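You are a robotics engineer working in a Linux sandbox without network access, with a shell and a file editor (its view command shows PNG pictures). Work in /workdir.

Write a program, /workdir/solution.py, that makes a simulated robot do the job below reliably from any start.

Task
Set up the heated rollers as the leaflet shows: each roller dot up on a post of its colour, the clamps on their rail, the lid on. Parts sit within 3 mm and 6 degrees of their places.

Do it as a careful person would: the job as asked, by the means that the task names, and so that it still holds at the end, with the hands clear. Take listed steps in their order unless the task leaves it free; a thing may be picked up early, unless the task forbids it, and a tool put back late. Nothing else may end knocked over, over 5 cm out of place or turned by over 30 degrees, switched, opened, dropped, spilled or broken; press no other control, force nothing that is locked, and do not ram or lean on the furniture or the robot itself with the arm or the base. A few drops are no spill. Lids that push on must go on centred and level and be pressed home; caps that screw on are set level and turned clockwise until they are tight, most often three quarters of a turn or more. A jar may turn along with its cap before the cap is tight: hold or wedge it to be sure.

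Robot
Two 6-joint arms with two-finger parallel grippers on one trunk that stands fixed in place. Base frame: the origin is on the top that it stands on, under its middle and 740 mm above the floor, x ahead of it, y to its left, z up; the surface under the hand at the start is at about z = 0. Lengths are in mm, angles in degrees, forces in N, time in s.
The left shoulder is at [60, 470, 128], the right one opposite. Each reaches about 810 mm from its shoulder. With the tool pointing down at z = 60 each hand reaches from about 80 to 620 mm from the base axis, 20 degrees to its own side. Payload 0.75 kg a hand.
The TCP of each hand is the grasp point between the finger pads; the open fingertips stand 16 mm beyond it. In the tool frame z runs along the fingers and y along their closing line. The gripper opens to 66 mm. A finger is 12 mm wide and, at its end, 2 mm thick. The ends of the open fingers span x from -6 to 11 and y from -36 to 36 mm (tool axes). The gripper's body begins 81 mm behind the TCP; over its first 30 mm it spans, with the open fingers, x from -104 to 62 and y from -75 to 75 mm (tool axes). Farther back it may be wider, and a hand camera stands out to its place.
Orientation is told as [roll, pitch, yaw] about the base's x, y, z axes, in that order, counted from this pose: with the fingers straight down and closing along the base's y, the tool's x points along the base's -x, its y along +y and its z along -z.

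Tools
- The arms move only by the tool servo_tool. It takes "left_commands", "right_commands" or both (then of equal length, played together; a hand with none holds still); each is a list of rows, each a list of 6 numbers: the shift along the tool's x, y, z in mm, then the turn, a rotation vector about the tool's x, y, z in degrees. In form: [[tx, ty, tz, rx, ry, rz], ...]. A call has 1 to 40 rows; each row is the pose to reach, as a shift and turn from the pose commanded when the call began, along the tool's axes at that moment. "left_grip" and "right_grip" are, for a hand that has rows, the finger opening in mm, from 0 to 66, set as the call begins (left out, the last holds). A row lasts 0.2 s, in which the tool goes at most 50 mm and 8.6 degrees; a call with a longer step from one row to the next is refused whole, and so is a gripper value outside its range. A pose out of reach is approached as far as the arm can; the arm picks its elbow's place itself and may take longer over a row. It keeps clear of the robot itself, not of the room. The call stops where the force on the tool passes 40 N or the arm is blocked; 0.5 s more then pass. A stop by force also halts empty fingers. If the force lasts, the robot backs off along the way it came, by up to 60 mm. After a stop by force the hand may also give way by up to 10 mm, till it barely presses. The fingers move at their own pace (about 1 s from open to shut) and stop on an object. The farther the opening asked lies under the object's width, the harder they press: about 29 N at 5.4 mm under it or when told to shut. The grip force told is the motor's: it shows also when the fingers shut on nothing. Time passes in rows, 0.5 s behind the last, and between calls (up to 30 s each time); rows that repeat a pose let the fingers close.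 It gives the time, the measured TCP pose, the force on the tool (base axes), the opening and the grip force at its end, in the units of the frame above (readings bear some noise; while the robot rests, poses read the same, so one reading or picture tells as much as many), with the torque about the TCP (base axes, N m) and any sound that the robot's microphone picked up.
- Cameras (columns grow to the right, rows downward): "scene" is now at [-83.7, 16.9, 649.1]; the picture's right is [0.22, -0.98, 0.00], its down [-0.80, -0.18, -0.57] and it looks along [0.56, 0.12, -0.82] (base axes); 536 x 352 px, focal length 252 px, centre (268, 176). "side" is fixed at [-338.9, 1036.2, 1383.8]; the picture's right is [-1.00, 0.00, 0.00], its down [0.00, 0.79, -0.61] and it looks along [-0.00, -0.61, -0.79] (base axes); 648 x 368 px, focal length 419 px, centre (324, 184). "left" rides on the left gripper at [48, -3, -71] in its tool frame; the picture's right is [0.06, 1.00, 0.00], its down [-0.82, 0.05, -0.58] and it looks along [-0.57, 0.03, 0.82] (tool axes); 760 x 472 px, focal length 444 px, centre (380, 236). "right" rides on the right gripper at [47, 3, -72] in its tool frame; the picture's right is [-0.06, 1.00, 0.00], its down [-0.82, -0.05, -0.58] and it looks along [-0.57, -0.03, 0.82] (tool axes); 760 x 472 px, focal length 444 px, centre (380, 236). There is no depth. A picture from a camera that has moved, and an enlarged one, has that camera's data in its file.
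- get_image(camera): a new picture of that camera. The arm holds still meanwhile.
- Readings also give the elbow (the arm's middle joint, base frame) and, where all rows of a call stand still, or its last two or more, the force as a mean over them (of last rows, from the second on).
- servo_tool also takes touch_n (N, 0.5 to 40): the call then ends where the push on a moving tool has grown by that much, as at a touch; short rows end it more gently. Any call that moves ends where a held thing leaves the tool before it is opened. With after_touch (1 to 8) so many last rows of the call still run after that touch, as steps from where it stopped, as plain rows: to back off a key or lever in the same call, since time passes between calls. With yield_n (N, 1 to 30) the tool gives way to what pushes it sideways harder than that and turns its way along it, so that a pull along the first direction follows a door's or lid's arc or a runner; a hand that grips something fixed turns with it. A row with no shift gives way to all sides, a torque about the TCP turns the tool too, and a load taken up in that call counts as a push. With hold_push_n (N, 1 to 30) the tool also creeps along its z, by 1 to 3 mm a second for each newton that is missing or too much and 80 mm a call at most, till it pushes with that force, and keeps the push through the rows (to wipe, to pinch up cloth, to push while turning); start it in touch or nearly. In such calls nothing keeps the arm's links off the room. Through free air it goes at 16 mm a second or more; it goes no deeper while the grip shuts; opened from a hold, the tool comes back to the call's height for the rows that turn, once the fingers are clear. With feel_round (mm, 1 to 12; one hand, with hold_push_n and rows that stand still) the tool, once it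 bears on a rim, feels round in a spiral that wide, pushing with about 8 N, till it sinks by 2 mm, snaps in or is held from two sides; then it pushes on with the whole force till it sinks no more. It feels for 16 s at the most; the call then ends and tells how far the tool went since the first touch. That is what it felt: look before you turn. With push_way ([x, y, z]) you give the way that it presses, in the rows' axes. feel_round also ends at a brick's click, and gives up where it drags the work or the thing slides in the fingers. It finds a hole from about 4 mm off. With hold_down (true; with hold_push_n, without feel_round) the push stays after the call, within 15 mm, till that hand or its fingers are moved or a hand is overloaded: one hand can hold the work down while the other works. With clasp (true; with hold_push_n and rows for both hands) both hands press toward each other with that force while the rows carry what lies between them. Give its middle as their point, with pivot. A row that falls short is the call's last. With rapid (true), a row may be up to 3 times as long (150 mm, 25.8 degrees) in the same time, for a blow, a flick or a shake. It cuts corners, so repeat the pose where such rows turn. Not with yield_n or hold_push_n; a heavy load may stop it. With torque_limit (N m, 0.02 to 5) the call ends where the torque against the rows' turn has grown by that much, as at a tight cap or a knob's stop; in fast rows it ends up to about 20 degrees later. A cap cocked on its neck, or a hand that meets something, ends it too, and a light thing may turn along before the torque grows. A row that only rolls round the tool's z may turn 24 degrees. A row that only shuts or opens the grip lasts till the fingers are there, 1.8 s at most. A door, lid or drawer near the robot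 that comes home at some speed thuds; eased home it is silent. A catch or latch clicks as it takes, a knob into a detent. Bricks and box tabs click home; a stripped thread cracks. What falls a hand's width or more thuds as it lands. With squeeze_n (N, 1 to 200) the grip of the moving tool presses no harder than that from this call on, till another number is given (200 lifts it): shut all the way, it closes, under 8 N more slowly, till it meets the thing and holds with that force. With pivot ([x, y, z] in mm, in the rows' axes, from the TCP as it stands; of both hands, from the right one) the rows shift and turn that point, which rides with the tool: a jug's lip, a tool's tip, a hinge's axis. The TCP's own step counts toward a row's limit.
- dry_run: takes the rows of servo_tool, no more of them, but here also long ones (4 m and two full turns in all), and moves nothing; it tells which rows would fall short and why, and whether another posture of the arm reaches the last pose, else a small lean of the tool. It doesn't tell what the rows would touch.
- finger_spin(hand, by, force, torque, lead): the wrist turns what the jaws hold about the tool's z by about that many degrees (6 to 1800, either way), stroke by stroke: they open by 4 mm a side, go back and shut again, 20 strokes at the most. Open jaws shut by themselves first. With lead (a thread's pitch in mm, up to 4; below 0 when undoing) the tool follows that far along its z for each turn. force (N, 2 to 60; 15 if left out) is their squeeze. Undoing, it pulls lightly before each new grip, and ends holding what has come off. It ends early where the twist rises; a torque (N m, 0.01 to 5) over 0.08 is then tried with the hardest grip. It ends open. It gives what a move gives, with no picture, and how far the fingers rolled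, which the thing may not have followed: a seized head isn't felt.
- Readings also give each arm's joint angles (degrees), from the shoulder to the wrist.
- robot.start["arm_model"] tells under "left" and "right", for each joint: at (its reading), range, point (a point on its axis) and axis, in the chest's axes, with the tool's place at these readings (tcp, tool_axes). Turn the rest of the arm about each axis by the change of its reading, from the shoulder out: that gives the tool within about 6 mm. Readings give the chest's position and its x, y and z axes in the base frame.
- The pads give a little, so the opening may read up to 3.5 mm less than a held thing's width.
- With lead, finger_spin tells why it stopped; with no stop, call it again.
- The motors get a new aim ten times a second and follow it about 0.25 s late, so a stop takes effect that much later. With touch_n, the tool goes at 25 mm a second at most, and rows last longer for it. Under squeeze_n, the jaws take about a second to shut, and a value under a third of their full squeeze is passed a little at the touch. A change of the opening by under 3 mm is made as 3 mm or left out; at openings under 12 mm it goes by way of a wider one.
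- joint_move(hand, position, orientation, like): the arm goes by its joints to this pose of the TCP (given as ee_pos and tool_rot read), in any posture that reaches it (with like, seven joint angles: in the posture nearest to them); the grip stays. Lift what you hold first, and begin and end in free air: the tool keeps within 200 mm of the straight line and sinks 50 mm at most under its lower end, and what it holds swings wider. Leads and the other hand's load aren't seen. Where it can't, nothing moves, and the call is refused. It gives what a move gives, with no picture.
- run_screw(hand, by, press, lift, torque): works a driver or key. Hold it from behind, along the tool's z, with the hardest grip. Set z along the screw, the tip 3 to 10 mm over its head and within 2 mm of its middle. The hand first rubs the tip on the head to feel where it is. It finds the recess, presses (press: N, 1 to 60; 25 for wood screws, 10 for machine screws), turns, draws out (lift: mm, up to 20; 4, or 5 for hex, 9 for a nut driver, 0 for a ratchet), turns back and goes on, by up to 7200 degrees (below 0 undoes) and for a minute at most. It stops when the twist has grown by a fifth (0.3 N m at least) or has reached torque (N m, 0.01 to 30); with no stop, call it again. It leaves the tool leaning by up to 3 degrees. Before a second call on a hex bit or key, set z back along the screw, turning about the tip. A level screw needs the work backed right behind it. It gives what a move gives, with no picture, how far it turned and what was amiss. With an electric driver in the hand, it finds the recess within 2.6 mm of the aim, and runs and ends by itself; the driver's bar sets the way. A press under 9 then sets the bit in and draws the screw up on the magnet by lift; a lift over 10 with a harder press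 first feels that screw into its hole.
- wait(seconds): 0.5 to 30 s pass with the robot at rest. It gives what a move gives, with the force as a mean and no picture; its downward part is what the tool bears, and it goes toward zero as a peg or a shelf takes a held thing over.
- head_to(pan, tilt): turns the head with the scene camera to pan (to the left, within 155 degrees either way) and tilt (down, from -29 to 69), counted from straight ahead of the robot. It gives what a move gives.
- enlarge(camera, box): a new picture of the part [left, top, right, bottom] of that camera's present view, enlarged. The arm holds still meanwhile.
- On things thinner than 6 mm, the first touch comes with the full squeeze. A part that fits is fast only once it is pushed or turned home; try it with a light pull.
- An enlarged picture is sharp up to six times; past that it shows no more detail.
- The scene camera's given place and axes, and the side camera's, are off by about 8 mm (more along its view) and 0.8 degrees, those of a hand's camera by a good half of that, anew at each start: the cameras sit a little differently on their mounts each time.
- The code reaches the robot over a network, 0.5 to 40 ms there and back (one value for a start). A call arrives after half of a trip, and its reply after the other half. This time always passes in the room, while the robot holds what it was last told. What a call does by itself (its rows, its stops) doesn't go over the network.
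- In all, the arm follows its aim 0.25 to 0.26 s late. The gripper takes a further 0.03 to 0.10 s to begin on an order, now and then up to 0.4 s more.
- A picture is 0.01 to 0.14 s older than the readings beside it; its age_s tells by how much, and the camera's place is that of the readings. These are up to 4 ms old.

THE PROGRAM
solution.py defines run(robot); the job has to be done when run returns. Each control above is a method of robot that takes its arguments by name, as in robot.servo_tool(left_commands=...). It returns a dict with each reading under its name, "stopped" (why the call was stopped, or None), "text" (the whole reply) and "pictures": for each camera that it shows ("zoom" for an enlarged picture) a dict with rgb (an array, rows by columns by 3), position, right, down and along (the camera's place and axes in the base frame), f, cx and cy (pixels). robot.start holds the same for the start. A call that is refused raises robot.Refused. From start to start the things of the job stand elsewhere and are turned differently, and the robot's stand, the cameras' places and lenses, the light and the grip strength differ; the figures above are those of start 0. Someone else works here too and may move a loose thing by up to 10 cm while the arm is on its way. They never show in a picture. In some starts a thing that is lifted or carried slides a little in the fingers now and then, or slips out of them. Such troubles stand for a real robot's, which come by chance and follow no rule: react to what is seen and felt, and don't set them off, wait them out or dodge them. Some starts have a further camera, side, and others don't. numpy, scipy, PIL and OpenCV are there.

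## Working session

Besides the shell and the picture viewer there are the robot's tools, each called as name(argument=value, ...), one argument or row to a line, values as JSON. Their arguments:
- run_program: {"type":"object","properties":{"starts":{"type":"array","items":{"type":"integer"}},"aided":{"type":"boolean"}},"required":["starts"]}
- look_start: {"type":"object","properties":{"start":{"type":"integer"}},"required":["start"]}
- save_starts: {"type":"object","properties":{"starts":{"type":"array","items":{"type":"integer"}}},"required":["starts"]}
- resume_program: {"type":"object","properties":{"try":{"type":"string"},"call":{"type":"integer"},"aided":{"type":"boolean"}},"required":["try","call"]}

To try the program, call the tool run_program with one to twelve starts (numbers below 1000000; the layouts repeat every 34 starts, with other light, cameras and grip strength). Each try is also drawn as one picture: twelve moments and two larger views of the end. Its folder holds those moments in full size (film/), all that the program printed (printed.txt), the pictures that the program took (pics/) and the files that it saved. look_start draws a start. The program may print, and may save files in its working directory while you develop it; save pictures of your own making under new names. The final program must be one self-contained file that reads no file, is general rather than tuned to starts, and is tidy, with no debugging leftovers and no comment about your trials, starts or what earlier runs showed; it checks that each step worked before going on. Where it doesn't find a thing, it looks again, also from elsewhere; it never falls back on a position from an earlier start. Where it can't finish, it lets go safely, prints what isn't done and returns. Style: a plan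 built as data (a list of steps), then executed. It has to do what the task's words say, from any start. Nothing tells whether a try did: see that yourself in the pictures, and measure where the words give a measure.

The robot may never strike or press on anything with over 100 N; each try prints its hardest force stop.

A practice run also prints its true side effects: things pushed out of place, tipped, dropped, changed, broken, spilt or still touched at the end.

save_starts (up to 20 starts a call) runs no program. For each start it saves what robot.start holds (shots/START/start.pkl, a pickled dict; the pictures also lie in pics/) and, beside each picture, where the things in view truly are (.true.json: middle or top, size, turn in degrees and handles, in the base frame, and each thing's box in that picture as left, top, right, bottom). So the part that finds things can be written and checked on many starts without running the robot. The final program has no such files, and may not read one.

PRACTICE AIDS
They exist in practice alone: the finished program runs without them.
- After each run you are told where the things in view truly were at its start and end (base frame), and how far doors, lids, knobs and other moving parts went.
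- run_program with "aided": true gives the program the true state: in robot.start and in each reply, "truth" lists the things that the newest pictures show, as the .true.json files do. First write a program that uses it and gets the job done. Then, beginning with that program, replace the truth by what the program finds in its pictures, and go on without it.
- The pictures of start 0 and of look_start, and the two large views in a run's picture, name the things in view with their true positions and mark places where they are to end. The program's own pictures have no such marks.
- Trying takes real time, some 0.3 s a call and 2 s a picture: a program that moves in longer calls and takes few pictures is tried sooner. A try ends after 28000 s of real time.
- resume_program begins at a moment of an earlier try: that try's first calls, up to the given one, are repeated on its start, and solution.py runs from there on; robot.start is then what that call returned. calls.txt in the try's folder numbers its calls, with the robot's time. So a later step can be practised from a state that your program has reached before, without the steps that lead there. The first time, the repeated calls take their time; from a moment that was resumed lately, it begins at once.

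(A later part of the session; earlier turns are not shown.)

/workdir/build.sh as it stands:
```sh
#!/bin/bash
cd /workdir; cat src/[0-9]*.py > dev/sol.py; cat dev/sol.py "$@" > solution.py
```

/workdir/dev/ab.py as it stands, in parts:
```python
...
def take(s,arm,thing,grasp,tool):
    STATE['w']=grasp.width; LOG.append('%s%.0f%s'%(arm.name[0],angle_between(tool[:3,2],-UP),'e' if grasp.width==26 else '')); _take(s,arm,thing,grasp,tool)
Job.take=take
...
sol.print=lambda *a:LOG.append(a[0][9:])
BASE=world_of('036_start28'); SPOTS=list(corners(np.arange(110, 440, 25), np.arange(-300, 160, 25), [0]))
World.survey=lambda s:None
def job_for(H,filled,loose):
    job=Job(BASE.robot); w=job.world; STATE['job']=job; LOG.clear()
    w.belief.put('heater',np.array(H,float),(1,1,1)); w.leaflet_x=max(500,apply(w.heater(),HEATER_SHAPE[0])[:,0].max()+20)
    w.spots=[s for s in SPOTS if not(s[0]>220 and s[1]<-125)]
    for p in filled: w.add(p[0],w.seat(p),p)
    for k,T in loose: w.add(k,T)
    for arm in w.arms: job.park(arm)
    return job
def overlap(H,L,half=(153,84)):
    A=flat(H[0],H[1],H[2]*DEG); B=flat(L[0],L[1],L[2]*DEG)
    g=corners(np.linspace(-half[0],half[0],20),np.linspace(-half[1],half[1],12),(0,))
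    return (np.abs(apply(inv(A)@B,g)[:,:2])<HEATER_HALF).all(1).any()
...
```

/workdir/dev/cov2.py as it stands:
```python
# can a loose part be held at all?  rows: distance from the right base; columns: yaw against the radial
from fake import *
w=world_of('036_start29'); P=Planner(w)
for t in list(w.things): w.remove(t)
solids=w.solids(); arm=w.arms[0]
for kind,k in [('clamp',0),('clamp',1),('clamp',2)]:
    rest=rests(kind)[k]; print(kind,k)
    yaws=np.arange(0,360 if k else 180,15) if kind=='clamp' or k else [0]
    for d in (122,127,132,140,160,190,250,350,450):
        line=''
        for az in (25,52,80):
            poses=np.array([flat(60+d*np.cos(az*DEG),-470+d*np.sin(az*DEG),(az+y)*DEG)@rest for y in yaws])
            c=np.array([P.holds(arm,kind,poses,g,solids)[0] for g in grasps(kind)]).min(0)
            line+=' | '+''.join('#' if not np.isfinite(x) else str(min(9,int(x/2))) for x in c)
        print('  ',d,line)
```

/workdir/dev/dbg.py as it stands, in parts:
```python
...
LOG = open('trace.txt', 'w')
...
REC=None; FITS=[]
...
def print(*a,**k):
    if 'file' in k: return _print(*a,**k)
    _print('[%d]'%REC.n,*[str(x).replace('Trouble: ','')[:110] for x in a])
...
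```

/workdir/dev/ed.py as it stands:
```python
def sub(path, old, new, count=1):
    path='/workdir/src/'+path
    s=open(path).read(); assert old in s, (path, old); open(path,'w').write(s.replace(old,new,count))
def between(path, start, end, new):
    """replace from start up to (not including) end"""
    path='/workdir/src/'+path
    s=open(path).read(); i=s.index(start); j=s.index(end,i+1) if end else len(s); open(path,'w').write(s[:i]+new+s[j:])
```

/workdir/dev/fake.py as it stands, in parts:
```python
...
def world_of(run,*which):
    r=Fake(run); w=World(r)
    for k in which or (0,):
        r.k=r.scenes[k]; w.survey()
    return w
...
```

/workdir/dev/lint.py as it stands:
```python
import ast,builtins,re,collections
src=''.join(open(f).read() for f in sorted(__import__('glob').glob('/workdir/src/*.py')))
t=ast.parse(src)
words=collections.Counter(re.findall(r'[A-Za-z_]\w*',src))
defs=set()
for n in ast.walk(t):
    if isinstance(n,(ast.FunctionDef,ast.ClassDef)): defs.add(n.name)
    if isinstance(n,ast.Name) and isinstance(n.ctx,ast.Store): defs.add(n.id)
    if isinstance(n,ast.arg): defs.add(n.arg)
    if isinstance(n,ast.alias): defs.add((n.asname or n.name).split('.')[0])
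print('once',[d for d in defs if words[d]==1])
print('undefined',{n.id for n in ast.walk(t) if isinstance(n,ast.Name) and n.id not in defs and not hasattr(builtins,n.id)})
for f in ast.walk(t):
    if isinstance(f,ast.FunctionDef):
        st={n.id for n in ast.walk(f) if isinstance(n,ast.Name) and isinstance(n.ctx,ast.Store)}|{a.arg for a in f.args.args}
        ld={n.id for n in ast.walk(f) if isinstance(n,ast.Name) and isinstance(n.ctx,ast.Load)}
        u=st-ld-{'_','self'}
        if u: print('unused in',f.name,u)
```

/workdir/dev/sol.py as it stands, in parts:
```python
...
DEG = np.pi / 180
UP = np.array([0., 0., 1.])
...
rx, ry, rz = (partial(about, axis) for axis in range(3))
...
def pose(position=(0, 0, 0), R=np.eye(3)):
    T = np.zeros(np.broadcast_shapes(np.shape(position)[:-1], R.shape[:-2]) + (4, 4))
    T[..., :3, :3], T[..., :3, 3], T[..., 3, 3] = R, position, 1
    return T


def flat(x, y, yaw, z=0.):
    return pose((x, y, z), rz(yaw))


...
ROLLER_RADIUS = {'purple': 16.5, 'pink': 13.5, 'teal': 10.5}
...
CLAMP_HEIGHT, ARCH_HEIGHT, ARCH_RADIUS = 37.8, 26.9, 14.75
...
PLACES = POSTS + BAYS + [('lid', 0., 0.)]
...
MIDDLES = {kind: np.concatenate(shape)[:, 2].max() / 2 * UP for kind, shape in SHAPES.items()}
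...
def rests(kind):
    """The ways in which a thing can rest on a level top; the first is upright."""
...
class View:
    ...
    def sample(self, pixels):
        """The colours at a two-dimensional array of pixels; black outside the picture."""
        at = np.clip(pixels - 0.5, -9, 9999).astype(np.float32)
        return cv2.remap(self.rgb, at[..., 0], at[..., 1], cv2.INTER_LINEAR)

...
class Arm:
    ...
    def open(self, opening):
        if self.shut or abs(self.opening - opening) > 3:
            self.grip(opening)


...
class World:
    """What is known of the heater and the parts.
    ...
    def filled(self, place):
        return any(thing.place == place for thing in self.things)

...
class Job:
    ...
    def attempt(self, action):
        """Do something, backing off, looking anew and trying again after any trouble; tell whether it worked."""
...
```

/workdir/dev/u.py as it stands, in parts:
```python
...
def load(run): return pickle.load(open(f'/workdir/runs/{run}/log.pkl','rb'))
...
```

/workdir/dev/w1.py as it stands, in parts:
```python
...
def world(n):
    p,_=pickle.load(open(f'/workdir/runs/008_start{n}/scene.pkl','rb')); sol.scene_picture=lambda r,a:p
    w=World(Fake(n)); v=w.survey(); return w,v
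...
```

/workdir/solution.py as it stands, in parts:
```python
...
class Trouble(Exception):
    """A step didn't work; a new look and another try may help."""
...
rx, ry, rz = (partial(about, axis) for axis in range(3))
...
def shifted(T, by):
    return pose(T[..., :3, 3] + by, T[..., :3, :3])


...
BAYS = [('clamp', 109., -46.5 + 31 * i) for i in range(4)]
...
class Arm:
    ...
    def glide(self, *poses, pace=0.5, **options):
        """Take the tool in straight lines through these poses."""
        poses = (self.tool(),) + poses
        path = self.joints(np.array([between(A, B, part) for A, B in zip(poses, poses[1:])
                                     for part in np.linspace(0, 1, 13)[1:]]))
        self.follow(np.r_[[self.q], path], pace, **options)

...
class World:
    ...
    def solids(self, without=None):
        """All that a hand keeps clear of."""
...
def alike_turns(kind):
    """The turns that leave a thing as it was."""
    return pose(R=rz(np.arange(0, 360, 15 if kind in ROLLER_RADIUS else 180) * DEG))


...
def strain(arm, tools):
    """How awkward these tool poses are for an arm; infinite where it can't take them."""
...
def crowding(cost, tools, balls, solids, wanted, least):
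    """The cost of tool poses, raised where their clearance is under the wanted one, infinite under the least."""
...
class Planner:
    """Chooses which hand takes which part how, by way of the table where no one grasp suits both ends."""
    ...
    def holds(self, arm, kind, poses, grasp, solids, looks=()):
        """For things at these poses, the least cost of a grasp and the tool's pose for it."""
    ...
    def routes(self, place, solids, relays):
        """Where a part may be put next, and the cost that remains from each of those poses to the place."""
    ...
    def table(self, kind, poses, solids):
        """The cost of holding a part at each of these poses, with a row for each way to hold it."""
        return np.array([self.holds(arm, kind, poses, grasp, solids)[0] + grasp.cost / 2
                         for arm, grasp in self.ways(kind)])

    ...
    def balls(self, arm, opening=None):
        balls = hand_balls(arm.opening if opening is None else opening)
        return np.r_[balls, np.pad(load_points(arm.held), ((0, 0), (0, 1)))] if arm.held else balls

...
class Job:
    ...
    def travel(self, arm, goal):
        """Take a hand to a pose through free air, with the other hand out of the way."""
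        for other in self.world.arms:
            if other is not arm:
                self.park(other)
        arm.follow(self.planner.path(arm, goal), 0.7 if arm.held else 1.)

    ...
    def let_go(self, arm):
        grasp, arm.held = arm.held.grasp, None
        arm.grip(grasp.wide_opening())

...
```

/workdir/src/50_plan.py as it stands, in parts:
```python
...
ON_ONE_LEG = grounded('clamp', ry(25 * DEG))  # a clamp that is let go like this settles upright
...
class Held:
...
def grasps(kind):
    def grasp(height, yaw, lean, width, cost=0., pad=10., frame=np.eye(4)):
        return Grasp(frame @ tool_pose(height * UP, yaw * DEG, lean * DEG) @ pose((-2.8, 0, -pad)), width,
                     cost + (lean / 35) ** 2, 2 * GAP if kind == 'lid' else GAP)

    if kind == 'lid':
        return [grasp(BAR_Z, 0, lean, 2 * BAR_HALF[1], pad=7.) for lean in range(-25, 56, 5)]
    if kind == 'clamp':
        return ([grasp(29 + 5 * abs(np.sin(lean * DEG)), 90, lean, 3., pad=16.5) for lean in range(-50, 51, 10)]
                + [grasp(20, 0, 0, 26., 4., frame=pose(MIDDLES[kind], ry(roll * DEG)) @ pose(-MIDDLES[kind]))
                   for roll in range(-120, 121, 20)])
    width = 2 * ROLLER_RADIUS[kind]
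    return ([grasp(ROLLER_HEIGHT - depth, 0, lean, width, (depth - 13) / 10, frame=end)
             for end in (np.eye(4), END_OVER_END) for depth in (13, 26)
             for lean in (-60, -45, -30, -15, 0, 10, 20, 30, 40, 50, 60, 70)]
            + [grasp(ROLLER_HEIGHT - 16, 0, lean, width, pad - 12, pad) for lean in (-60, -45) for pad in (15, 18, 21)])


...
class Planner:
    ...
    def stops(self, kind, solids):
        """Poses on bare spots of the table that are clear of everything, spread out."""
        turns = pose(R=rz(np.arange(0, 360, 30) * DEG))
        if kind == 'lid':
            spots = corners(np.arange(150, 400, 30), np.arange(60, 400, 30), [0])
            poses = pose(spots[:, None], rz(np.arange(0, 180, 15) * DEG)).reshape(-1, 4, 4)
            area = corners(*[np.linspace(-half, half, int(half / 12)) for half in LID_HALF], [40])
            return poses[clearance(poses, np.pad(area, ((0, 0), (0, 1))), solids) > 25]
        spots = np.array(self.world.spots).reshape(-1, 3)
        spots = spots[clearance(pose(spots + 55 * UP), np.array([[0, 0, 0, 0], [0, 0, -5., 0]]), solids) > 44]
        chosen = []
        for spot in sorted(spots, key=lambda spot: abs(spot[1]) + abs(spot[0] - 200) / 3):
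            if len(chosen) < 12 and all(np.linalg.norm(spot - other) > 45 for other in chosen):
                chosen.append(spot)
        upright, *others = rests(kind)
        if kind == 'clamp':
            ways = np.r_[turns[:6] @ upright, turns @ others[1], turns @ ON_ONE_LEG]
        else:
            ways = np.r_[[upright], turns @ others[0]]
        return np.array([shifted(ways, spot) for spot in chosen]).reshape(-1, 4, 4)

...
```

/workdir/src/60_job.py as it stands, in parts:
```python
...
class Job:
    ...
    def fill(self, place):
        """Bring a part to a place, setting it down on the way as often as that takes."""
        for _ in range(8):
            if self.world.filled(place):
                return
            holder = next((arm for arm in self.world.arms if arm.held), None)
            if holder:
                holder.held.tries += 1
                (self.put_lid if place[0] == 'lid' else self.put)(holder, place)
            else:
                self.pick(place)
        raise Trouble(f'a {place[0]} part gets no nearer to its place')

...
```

```bash
cd /workdir/dev; python - <<'E'
from ed import *
sub('50_plan.py','for lean in range(-50, 51, 10)]','for lean in range(-70, 71, 10)]')
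sub('50_plan.py','''        upright, *others = rests(kind)
        if kind == 'clamp':
            ways = np.r_[turns[:6] @ upright, turns @ others[1], turns @ ON_ONE_LEG]
        else:
            ways = np.r_[[upright], turns @ others[0]]
''','''        upright, *others = rests(kind)
        if kind == 'clamp':
            ways = np.concatenate([turns[:6] @ upright] + [turns @ T for T in (*others, ON_ONE_LEG)])
        else:
            ways = np.r_[[upright], turns @ others[0]]
''')
E
cd ..; ./build.sh dev/dbg.py; cd dev; python cov2.py | sed -n 11,20p
cat > cov5.py <<'E'
# one clamp in any rest, anywhere on the right half
from cov4 import *
rng=np.random.default_rng(int(sys.argv[1])); n=np.zeros((3,2),int); t0=time.time()
for i in range(int(sys.argv[2])):
    H,L=sample(rng,0); k=i%3
    while True:
        p=np.array([rng.uniform(80,470),rng.uniform(-425,-100)])
        if np.hypot(p[0]-60,p[1]+470)>130 and not overlap(H,(*p,0),(35,35)): break
    job=job_for(H,PLACES[:16],[('clamp',flat(*p,rng.uniform(0,6.283),2)@rests('clamp')[k])]); sol.TRIES=2
    ok=job.attempt(partial(job.fill,PLACES[16])); n[k]+=(ok,1)
    if not ok or len(LOG)>3 or any(len(l)>4 for l in LOG): print(k,p.round(),ok,[l[:20] for l in LOG])
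    elif k and i<16: print(k,LOG)
print(n,time.time()-t0)
E
export OMP_NUM_THREADS=1 OPENBLAS_NUM_THREADS=1; (timeout 500 python cov5.py 0 75 > o1.txt 2>&1 & timeout 500 python cov5.py 1 75 > o2.txt 2>&1; wait); cat o1.txt o2.txt
```

```text
clamp 1
   122  | ###0000000############## | ###0000000############## | ###0000000##############
   127  | ##0000000004############ | #40000000004############ | #40000000004############
   132  | #10000000001############ | #10000000001############ | #10000000001############
   140  | #00000000001############ | #00000000000############ | #00000000000############
   160  | 000000000000###########0 | 200000000000############ | #00000000000############
   190  | 0000000000000########100 | 0000000000000##########2 | 0000000000000###########
   250  | 000000000000001####00000 | 000000000000001######100 | 000000000000000#######10
   350  | 000011#00000000000000000 | 000000000000000000000000 | 000000002##3000000000000
   450  | 2##########2000000000000 | 000000011100000000000000 | 00000000########40000000
1 ['r50']
2 ['r2e', 'l42e', 'r20']
1 ['r40', 'l0']
2 ['r42e', 'l10']
1 ['r50']
2 ['r2e', 'r42e', 'l10']
1 ['r50']
2 ['r42e', 'r20']
1 ['r50']
2 ['r22e', 'r42e', 'r0']
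1 [ 463. -151.] False ['no way is free from ', 'no way is free from ']
2 [ 247. -151.] True ['r2e', 'r42e', 'r0', 'l0', 'a clamp part gets no']
1 [ 136. -182.] True ['l40', 'ROOM-2', 'l0']
2 [ 152. -346.] False ['no way is free from ', 'no way is free from ']
1 [ 465. -159.] False ['no way is free from ', 'no way is free from ']
1 [ 218. -421.] False ['no way is free from ', 'no way is free from ']
1 [ 163. -383.] False ['no way is free from ', 'no way is free from ']
1 [  98. -112.] False ['no way is free from ', 'no way is free from ']
1 [ 110. -300.] False ['no way is free from ', 'no way is free from ']
[[25 25]
 [19 25]
 [24 25]] 251.5700192451477
1 ['r20', 'l50']
2 ['r2e', 'l42e', 'l0']
1 ['r50']
2 ['r42e', 'l10']
1 [ 200. -296.] False ['no way is free from ', 'no way is free from ']
2 ['r42e', 'l10']
1 ['r40', 'l0']
2 ['r42e', 'l10']
1 ['r50']
2 ['r42e', 'r0']
1 [ 146. -226.] False ['no way is free from ', 'no way is free from ']
1 [ 121. -297.] False ['no way is free from ', 'no way is free from ']
1 [ 158. -220.] False ['no way is free from ', 'no way is free from ']
1 [ 260. -201.] False ['no way is free from ', 'no way is free from ']
2 [ 108. -223.] False ['no way is free from ', 'no way is free from ']
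2 [  84. -319.] False ['no way is free from ', 'no way is free from ']
2 [ 167. -388.] False ['no way is free from ', 'no way is free from ']
[[25 25]
 [20 25]
 [22 25]] 236.23981976509094
```

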